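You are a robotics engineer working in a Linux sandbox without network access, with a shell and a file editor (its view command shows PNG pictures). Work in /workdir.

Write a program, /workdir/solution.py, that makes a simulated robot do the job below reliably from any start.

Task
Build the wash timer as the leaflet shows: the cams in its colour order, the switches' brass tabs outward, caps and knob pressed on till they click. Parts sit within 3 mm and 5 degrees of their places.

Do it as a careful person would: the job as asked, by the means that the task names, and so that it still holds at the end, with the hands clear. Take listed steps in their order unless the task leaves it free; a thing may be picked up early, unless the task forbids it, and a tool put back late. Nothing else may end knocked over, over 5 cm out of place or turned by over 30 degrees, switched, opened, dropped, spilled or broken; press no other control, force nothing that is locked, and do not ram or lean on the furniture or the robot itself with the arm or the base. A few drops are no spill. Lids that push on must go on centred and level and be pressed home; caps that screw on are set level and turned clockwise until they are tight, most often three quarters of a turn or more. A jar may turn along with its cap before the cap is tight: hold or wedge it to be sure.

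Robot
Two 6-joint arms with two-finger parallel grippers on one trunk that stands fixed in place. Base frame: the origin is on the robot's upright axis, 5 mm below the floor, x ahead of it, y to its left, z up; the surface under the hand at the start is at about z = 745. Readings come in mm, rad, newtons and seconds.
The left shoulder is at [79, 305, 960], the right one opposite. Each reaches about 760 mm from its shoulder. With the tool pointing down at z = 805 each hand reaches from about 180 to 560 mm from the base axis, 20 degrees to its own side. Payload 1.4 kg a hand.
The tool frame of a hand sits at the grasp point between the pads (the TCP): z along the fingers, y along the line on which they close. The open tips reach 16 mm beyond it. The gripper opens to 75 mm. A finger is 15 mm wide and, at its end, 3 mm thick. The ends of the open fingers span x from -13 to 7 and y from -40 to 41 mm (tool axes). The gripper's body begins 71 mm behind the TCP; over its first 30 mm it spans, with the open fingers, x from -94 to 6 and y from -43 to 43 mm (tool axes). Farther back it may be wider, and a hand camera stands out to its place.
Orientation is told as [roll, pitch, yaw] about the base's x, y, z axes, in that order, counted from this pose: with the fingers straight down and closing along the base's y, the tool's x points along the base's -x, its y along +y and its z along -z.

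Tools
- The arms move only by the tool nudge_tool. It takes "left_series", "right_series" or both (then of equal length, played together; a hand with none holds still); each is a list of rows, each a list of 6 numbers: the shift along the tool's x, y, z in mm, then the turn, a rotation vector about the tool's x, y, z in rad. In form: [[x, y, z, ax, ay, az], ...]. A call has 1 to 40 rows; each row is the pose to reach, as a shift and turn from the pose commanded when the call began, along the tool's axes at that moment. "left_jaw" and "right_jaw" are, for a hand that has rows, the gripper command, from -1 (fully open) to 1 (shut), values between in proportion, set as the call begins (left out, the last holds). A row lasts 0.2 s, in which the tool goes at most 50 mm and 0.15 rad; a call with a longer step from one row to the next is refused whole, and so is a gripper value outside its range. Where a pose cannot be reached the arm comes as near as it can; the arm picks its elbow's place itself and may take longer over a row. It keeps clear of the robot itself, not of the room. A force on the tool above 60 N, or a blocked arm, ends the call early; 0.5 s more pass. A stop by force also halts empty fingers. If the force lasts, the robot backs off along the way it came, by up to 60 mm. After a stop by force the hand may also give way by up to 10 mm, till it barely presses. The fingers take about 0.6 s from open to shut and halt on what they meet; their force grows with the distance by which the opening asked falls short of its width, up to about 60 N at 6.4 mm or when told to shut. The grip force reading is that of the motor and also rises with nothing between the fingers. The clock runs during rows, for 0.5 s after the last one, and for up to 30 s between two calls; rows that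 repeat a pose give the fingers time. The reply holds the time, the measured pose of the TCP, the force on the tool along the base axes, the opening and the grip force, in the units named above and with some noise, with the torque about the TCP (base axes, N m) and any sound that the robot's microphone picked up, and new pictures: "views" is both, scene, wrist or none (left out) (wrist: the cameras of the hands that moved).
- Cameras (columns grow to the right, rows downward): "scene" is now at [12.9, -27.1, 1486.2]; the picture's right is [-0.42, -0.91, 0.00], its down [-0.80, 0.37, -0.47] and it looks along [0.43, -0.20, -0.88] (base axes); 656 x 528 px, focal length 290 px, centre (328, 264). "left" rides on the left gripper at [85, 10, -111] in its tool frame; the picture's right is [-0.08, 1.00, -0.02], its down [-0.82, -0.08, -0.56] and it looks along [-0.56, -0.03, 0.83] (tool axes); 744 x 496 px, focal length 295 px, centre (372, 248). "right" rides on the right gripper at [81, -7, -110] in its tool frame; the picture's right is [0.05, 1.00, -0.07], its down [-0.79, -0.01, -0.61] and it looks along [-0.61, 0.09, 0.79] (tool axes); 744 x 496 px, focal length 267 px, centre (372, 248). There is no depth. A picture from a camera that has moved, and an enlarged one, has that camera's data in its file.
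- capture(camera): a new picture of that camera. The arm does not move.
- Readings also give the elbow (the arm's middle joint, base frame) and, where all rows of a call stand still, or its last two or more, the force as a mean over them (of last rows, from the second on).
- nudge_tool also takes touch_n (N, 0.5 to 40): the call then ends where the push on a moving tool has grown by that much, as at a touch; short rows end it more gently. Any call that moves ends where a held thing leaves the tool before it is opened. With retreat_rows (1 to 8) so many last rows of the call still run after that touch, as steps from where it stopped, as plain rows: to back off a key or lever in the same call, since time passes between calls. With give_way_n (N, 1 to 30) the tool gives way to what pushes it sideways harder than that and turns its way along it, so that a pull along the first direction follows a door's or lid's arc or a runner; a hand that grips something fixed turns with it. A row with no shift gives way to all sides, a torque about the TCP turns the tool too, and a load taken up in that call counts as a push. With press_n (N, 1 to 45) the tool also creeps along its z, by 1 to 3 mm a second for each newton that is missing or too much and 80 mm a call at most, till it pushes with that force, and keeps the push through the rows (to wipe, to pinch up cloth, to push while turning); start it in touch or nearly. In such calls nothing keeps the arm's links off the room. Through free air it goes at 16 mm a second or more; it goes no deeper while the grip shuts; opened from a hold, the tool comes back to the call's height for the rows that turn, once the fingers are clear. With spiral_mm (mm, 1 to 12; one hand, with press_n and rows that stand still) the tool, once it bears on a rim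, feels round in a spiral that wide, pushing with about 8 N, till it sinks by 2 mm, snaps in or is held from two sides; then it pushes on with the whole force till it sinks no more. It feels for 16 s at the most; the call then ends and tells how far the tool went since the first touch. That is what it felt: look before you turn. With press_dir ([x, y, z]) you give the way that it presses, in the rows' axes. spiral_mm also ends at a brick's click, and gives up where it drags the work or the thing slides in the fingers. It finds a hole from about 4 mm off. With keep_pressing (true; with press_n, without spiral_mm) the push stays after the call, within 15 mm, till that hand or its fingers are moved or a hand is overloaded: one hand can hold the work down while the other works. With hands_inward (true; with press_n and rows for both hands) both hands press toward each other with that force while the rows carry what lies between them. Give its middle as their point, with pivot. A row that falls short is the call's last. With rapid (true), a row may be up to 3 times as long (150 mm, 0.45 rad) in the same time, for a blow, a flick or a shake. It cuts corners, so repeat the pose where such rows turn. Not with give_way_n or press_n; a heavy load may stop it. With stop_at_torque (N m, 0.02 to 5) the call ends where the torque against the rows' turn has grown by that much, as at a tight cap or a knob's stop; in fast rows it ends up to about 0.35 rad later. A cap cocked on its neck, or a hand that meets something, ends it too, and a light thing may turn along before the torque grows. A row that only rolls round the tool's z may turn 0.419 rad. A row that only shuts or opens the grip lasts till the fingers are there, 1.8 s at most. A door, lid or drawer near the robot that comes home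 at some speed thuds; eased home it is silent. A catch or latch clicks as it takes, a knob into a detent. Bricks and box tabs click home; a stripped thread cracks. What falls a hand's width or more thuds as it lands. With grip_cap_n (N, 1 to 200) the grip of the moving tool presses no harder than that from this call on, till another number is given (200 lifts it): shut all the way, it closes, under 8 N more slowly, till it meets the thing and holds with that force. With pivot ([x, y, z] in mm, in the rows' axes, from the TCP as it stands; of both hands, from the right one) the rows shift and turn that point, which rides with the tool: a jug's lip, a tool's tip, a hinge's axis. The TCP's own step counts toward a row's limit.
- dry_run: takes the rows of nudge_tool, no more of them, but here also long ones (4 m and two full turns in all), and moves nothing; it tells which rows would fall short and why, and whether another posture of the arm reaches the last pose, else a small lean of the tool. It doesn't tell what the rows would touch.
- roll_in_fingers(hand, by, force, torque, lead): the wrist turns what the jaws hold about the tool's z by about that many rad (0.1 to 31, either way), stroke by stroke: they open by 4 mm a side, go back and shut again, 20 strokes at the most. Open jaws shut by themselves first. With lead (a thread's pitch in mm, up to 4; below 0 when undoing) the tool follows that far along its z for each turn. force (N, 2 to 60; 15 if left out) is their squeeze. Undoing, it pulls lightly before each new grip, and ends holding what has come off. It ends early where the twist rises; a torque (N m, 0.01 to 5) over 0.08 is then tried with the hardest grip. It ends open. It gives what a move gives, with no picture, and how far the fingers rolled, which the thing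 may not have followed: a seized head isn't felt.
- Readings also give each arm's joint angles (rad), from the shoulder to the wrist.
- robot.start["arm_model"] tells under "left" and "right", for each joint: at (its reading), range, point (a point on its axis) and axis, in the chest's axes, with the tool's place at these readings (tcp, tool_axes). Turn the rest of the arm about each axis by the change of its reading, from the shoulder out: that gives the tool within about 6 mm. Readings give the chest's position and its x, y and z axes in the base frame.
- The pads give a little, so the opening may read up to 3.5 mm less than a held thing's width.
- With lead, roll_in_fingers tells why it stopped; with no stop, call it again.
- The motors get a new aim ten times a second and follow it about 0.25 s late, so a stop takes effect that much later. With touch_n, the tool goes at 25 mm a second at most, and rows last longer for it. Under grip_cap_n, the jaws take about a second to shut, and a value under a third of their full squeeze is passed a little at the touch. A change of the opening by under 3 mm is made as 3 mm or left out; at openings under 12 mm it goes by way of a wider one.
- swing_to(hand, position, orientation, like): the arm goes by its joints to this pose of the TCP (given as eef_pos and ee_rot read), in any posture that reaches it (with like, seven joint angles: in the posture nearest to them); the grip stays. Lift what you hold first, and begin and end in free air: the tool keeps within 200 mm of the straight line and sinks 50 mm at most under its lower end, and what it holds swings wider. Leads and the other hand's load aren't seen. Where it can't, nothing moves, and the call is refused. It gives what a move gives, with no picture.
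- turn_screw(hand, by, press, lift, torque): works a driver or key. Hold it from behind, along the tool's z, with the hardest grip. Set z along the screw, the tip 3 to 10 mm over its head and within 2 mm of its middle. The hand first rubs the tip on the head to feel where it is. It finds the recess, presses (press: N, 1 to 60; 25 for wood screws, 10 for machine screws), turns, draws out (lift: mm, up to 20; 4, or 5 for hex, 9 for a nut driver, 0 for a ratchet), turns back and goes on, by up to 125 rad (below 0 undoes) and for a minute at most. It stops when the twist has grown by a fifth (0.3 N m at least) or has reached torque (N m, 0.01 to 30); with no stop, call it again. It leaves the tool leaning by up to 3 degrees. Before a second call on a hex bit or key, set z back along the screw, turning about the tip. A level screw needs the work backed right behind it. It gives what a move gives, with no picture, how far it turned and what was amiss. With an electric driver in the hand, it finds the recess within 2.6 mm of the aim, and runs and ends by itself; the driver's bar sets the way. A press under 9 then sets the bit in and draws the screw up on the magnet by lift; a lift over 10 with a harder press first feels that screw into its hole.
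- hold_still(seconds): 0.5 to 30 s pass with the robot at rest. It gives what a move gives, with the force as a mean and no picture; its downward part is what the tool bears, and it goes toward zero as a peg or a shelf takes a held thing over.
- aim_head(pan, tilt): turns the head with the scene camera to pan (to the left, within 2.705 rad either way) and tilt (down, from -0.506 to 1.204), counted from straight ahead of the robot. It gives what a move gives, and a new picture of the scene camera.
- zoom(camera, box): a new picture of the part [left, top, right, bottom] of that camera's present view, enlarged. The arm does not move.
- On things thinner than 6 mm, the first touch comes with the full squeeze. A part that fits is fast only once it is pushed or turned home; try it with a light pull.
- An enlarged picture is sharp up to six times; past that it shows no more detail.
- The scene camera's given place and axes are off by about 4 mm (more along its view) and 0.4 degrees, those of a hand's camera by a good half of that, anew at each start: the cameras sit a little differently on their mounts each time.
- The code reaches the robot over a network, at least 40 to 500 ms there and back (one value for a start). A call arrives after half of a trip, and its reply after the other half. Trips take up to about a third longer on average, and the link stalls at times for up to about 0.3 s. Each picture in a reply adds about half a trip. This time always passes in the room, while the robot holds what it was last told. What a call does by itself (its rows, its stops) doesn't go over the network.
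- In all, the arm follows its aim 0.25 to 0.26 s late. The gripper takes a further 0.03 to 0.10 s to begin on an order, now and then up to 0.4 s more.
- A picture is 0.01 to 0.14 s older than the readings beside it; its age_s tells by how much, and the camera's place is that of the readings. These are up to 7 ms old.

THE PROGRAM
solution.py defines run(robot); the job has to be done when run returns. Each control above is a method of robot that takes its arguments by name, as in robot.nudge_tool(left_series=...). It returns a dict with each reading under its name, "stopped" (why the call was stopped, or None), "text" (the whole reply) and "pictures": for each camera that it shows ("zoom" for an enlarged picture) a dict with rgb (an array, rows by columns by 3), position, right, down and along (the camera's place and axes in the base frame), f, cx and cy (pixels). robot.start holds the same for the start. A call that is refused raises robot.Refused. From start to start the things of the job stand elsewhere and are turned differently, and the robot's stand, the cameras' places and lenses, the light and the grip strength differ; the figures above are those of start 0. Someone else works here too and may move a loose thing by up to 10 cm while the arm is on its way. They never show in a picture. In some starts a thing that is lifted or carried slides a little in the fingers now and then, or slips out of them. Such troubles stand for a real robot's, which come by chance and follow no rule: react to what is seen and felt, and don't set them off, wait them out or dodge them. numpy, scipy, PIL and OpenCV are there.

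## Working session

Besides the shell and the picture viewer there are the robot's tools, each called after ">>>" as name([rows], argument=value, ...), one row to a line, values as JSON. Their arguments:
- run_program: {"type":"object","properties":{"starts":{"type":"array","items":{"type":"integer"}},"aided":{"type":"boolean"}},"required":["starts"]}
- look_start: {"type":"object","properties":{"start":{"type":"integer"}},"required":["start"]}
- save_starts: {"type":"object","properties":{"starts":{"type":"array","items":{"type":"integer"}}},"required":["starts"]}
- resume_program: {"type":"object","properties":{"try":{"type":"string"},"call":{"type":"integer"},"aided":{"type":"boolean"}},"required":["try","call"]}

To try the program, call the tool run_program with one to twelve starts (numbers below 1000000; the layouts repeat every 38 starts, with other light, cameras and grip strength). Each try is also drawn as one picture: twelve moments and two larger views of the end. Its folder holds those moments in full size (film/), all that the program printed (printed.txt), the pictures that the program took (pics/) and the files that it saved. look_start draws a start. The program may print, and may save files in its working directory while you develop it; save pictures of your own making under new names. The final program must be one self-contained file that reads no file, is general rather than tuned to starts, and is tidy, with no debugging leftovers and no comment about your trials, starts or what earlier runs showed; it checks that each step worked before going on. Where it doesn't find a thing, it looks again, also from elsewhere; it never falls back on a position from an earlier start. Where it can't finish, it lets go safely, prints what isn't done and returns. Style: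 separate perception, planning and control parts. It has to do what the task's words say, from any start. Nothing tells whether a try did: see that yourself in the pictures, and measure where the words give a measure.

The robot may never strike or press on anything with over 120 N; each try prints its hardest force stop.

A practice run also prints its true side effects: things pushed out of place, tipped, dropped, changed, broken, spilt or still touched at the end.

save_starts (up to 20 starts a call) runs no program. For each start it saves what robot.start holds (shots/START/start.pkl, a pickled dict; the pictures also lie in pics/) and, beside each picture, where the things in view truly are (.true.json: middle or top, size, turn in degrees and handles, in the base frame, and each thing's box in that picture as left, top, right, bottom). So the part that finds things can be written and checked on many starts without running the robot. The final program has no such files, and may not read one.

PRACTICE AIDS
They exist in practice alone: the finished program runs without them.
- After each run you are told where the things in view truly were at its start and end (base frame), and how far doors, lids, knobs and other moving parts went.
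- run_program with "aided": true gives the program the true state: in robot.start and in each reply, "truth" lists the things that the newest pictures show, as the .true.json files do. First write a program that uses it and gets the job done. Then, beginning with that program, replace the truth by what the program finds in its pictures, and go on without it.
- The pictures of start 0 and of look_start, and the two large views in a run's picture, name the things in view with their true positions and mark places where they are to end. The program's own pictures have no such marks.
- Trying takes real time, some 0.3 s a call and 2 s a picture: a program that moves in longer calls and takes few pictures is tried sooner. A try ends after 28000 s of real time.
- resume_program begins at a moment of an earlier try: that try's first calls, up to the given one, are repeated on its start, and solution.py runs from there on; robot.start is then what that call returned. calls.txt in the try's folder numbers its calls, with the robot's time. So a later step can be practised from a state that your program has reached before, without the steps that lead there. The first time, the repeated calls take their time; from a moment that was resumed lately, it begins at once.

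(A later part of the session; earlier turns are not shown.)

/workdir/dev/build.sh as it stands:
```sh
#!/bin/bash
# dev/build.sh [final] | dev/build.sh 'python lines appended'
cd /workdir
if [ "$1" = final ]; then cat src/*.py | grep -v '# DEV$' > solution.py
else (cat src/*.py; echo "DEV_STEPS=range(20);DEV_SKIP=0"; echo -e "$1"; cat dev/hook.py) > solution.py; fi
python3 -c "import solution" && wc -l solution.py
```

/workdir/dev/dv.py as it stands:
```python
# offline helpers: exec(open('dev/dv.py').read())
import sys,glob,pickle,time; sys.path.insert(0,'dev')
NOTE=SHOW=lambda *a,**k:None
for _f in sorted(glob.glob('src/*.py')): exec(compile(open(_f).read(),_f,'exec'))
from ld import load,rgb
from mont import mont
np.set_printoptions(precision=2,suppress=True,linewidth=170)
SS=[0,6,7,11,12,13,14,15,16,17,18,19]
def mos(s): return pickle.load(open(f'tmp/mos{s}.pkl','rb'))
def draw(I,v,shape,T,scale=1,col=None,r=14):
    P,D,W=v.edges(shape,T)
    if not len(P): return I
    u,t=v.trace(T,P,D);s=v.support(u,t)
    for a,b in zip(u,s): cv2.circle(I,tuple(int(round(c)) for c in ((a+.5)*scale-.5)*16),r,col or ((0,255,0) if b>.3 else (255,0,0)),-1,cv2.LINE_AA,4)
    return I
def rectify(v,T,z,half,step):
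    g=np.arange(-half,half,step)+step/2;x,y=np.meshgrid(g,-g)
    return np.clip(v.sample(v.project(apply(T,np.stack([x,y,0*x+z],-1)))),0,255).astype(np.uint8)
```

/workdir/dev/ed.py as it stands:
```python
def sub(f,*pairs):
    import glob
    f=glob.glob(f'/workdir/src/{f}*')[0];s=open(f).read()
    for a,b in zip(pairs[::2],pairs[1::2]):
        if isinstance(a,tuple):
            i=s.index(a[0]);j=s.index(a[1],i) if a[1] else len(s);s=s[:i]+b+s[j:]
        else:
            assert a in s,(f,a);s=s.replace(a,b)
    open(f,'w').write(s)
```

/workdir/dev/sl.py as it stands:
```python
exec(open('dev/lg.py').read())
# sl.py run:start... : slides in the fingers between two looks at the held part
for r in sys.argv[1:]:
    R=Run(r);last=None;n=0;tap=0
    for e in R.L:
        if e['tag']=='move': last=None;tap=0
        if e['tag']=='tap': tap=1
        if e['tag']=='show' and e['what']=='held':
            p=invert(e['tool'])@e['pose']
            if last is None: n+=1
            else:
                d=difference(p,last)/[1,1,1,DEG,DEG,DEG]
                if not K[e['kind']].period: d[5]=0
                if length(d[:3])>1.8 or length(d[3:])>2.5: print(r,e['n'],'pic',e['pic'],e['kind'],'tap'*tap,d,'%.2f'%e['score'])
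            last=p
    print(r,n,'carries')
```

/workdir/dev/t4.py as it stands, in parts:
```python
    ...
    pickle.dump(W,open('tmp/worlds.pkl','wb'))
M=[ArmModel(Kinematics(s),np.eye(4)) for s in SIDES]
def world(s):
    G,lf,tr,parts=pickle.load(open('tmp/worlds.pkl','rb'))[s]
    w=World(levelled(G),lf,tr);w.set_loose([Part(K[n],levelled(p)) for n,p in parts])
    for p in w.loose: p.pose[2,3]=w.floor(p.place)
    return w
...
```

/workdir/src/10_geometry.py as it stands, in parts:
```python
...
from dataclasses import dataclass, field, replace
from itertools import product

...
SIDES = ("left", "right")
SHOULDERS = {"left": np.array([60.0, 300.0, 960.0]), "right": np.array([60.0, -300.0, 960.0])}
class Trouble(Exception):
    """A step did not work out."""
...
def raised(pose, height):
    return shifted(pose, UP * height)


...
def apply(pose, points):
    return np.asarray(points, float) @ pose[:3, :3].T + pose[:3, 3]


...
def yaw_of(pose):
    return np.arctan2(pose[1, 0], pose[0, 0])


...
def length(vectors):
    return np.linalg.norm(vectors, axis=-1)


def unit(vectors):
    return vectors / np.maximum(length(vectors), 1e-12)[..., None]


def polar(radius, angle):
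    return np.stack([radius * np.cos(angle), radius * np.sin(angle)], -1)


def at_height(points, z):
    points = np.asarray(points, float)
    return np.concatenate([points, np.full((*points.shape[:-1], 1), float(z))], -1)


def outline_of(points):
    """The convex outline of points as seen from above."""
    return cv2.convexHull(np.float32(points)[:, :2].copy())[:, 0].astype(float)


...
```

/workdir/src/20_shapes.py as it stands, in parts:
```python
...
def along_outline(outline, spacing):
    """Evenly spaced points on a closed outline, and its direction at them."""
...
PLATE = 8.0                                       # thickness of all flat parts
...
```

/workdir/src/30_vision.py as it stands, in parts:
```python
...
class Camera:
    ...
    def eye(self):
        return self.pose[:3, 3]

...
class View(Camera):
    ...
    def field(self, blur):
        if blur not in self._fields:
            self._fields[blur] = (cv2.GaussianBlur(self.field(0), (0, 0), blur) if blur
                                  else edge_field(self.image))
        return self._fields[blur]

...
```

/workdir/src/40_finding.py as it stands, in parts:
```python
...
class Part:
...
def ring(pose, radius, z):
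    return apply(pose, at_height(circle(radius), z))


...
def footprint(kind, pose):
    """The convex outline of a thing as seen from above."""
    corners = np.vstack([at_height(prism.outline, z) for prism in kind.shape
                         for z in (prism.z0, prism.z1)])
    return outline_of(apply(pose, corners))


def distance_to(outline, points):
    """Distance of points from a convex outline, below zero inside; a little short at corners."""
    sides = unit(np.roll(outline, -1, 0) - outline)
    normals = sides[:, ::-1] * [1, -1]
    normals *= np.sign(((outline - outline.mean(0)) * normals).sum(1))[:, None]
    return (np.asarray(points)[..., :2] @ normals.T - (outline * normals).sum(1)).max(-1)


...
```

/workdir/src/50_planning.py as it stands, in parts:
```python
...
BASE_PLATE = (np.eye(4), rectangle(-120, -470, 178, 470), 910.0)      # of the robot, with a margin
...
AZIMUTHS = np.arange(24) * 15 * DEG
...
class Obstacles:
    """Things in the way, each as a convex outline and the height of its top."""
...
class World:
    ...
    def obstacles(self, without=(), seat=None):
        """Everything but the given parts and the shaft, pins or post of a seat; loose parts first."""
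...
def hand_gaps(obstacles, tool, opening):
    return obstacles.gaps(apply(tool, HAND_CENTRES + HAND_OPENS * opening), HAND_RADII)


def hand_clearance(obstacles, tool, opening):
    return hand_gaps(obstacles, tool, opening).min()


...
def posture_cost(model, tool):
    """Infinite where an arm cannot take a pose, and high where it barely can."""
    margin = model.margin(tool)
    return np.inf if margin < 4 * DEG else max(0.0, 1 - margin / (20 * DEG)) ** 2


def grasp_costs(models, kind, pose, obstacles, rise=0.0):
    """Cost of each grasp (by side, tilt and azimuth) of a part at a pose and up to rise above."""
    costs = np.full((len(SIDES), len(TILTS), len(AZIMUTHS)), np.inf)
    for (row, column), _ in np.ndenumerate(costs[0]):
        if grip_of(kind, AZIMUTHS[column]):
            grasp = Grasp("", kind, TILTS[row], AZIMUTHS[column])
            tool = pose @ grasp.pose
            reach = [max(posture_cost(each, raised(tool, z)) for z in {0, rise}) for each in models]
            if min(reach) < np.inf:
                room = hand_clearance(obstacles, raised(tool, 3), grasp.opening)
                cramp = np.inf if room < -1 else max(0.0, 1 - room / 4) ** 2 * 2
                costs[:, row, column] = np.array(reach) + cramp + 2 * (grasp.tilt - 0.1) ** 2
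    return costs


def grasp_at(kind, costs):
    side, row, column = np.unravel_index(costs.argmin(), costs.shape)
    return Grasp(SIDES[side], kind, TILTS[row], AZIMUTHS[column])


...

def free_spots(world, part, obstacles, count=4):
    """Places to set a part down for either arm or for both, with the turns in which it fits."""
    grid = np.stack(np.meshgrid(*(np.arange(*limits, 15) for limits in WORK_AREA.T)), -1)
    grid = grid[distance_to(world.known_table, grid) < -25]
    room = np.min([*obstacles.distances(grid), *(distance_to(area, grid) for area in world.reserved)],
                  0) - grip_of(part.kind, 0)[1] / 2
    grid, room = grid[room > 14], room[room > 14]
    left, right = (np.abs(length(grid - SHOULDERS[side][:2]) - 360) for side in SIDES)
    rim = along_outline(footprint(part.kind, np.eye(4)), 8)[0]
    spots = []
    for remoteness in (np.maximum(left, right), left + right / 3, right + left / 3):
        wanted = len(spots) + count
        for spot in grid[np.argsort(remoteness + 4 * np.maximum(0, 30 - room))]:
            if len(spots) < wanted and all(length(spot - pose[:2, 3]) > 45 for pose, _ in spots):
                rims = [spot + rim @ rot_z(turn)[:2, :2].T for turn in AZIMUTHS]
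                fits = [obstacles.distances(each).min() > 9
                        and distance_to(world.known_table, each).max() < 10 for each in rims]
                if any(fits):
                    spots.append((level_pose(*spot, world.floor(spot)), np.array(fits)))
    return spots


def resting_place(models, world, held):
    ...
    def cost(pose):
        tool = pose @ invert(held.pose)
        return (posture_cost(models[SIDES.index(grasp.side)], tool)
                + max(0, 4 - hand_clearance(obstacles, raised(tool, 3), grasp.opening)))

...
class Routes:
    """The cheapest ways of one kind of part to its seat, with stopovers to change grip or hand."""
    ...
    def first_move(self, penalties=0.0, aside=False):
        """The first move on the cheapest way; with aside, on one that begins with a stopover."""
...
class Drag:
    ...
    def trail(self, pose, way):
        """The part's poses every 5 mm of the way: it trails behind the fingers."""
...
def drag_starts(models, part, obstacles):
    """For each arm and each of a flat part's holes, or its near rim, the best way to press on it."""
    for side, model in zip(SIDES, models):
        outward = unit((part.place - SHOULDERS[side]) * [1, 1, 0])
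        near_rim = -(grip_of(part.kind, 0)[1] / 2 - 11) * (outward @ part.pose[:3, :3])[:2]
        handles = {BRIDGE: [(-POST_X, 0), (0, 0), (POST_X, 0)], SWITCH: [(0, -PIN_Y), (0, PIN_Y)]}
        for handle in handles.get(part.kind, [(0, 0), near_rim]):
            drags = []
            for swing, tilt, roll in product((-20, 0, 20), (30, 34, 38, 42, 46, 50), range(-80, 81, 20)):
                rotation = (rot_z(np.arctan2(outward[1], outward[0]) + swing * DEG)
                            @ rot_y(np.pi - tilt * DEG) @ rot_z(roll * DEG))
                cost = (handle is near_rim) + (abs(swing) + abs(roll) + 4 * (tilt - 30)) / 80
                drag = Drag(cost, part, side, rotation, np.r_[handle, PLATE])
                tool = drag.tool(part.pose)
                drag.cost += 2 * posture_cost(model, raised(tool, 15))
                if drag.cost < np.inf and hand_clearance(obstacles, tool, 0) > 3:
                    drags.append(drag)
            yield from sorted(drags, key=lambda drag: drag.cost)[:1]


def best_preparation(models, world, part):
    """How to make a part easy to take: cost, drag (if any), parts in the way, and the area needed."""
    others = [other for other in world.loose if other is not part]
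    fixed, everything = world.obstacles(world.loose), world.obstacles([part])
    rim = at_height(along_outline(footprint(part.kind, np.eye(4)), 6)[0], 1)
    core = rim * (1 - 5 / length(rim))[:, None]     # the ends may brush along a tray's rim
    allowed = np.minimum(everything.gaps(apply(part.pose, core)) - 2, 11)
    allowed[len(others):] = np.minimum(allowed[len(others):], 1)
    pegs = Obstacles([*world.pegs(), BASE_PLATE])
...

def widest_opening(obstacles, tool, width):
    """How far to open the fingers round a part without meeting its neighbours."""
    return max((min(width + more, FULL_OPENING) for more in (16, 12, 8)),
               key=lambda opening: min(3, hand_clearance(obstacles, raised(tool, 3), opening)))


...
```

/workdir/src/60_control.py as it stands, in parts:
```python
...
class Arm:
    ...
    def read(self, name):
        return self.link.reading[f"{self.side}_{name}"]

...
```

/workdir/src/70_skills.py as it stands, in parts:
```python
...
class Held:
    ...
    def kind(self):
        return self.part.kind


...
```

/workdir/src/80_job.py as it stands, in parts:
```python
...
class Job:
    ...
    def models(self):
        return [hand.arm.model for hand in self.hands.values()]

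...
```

View /workdir/tmp/m.png

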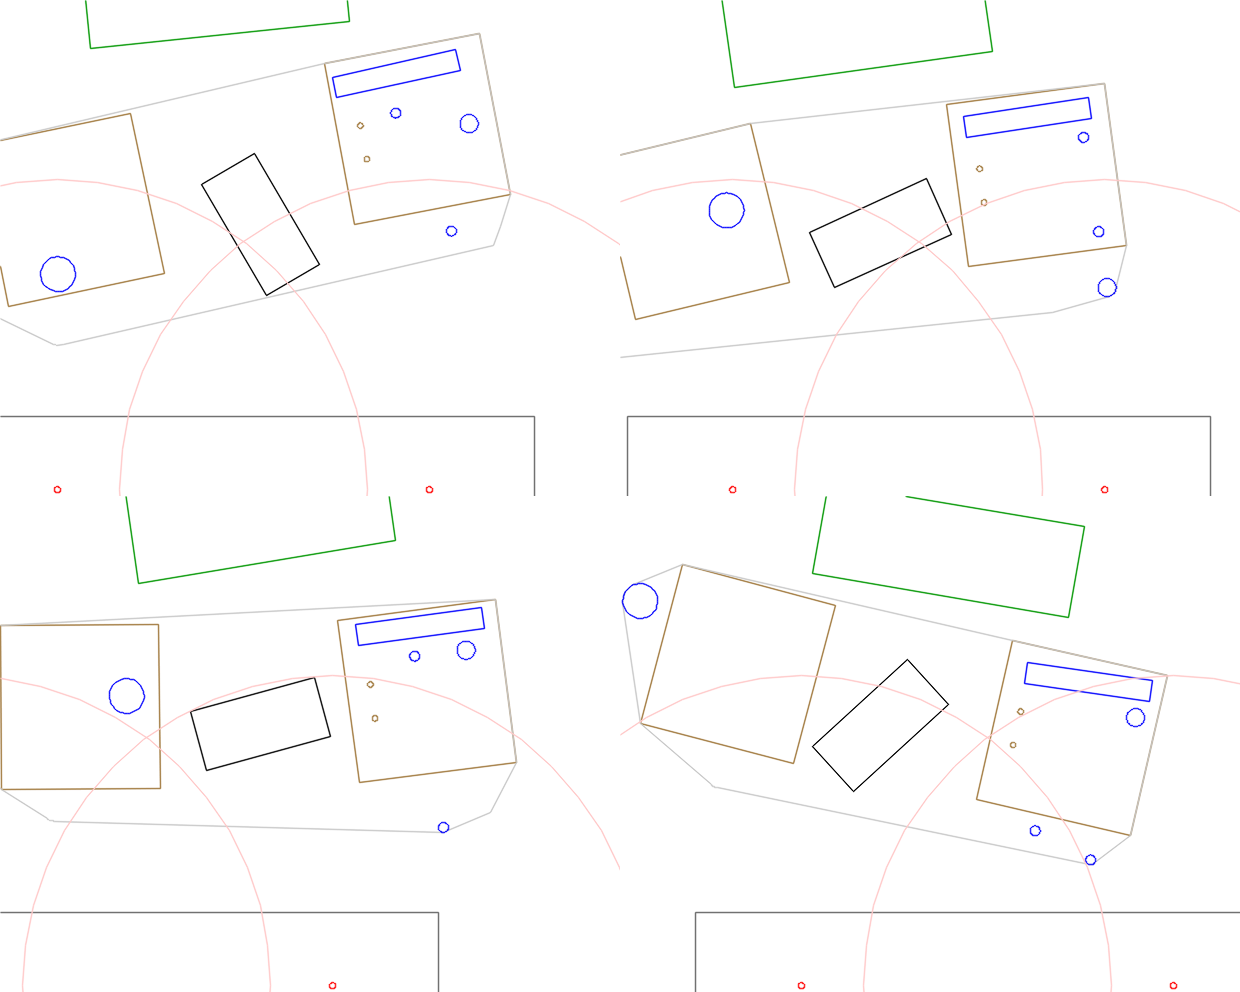

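```bash
cd /workdir && cat > tmp/e.py <<'E'
exec(open('dev/ed.py').read())
sub('50',('def best_preparation','def widest_opening'),'''def possible_drags(models, world, part):
    """Drags that keep clear of all fixed things, each with the poses that the part goes through."""
    fixed, pegs = world.obstacles(world.loose), Obstacles([*world.pegs(), BASE_PLATE])
    rim = rim_of(part.kind)
    core = rim * (1 - 5 / length(rim))[:, None]     # the ends may brush along a tray's rim

    def gaps(pose):
        return np.r_[fixed.gaps(apply(pose, core)) - 3, pegs.gaps(apply(pose, rim)) * 3 - 24]

    allowed = np.minimum(gaps(part.pose), 0) - 2
    headings = at_height(polar(1, AZIMUTHS), 0)
    for start in drag_starts(models, part, fixed) if part.kind.height == PLATE else []:
        for heading in headings[headings @ unit(part.place - SHOULDERS[start.side]) < 0.3]:
            poses = start.trail(part.pose, 220 * heading)[::2]
            for count, pose in enumerate(poses):
                tool = start.tool(pose)
                if ((gaps(pose) < allowed).any() or hand_clearance(fixed, tool, 0) < 3
                        or distance_to(world.known_table, tool[:3, 3]) > 0
                        or posture_cost(models[start.side], tool) == np.inf):
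                    break
                if count > 2 and count % 2:
                    yield replace(start, way=10 * count * heading), poses[:count + 1]


@dataclass
class Preparation:
    """Drags that make a part easy to take, with all poses of the part and of the hand on the way."""

    part: Part
    poses: list
    drags: list = field(default_factory=list)
    hands: list = field(default_factory=list)     # pairs of a tool's pose and an opening
    blockers: list = field(default_factory=list)  # loose parts that have to make room
    cost: float = np.inf

    def then(self, drag, poses):
        return Preparation(self.part, self.poses + poses, [*self.drags, replace(drag, part=self.part)],
                           self.hands + [(drag.tool(pose), 0) for pose in poses])

    def swept(self):
        return np.vstack([apply(pose, rim_of(self.part.kind)) for pose in self.poses])

    def area(self):
        return outline_of(np.vstack([self.swept(), ring(self.hands[-1][0], 45, 0)]))

    def rate(self, models, world, fixed, everything):
        """Adds the grasp that is to follow, and works out the cost of it all."""
        costs = grasp_costs(models, self.part.kind, self.poses[-1], fixed)
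        if costs.min() == np.inf:
            return
        grasp = grasp_at(self.part.kind, costs)
        self.hands = [*self.hands, (raised(self.poses[-1] @ grasp.pose, 3), grasp.opening)]
        others = [other for other in world.loose if other is not self.part]
        gaps = [everything.gaps(apply(pose, rim_of(self.part.kind))) for pose in self.poses]
        touched = np.min(gaps, 0) < np.minimum(gaps[0] - 2, 7)
        touched |= np.min([hand_gaps(everything, *hand) for hand in self.hands], 0) < 3
        self.blockers = [other for other, hit in zip(others, touched) if hit]
        if self.drags or self.blockers:
            self.cost = (sum(1 + drag.cost + length(drag.way) / 150 for drag in self.drags)
                         + 3 * costs.min() + 2.5 * len(self.blockers))


def best_preparation(models, world, part):
    """The cheapest way to make a part easy to take, with as few drags as will do."""
    fixed, everything = world.obstacles(world.loose), world.obstacles([part])
    best = Preparation(part, [part.pose])
    frontier = [replace(best)]
    best.rate(models, world, fixed, everything)
    for _ in range(3):
        options = [each.then(*drag) for each in frontier
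                   for drag in possible_drags(models, world, Part(part.kind, each.poses[-1]))]
        options.sort(key=lambda each: -length(each.poses[-1][:3, 3] - SHOULDERS[each.drags[-1].side]))
        nearest_by_turn = {round(yaw_of(each.poses[-1]) / 0.3): each for each in options}
        frontier = [replace(each) for each in nearest_by_turn.values()]
        for option in options:
            option.rate(models, world, fixed, everything)
        best = min([best, *options], key=lambda each: each.cost)
        if best.cost < np.inf:
            break
    return best


def next_action(models, world, seats, penalties=0.0):
    """The move or drag that comes next on the way to filling the first of these seats."""
    parts = [part for part in world.loose if part.kind is seats[0].kind]
    if not parts:
        raise Trouble(f"the {seats[0].kind.name} is not in sight")
    action = min((Routes(models, world, part, seats[0]).first_move(penalties) for part in parts),
                 key=lambda move: move.cost)
    if action.cost > 5.5:
        plan = min((best_preparation(models, world, part) for part in parts), key=lambda each: each.cost)
        if plan.cost + 2 < action.cost and not plan.blockers:
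            return plan.drags[0]
        for blocker in plan.blockers if plan.cost + 2 < action.cost else []:
            cleared = replace(world, reserved=[*world.reserved, plan.area()])
            seat = next(seat for seat in seats if seat.kind is blocker.kind)
            move = Routes(models, cleared, blocker, seat).first_move(penalties, aside=True)
            if move.cost < np.inf:
                return move
    if action.cost == np.inf:
        raise Trouble(f"the {seats[0].kind.name} is out of reach")
    return action


''',
'''max(posture_cost(each, raised(tool, z)) for z in {0, rise}) for each in models]''','''max(posture_cost(models[side], raised(tool, z)) for z in {0, rise})
                     for side in SIDES]''',
'models[SIDES.index(grasp.side)]','models[grasp.side]',
'for side, model in zip(SIDES, models):','for side, model in models.items():',
'''    rim = along_outline(footprint(part.kind, np.eye(4)), 8)[0]
''','''    rim = rim_of(part.kind)[:, :2]
''',
'''def free_spots(''','''@cache
def rim_of(kind):
    """Points round the foot of a part."""
    return at_height(along_outline(footprint(kind, np.eye(4)), 6)[0], 1)


def free_spots(''')
sub('10','from itertools import product','from functools import cache\nfrom itertools import product')
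sub('80','[hand.arm.model for hand in self.hands.values()]','{side: hand.arm.model for side, hand in self.hands.items()}')
E
python3 tmp/e.py && sed -i 's/^M=\[ArmModel(Kinematics(s),np.eye(4)) for s in SIDES\]/M={s:ArmModel(Kinematics(s),np.eye(4)) for s in SIDES}/' dev/t4.py && (python3 dev/t4.py 0 6 7 11 12 13 & python3 dev/t4.py 14 15 16 17 18 19; wait)
```

```text
0 19 gre:(dragl130 t42 c0.6)L-24R10 bri:(dragr50 t30 c0.0)R18
14 26 pil:R26!L32! bri:[knoR26][capR32](dragr50 t50 c1.5)(dragr150 t42 c0.6)(dragr90 t30 c0.0)R18 cap:L32!
6 13 bri:[capR18](dragr50 t30 c0.0)R32R10
15 14 swi:(dragr30 t30 c0.0)R10 bri:(dragr90 t30 c0.0)R26
7 20 pil:R32! bri:(dragr50 t30 c0.0)R26R10 cap:R32!
16 20 swi:(dragr30 t30 c0.1)R10R10 pil:R26 bri:(dragr49 t30 c0.0)R-24R10 cap:R26
17 10 pil:R26 bri:(dragr50 t30 c0.0)R10
18 6 bri:(dragr50 t30 c0.0)R37R10
11 30 pil:R26 bri:[capR26](dragr150 t34 c0.2)R-24L10
19 10 swi:(dragr30 t30 c0.0)R10 bri:(dragr30 t30 c0.0)R10
12 30 dia:(dragl30 t46 c1.0)L42L10
13 16 swi:(dragr30 t30 c0.0)R10R10 swi:(dragr30 t30 c0.0)R10
```

```bash
cd /workdir && dev/build.sh
```

```text
2270 solution.py
```

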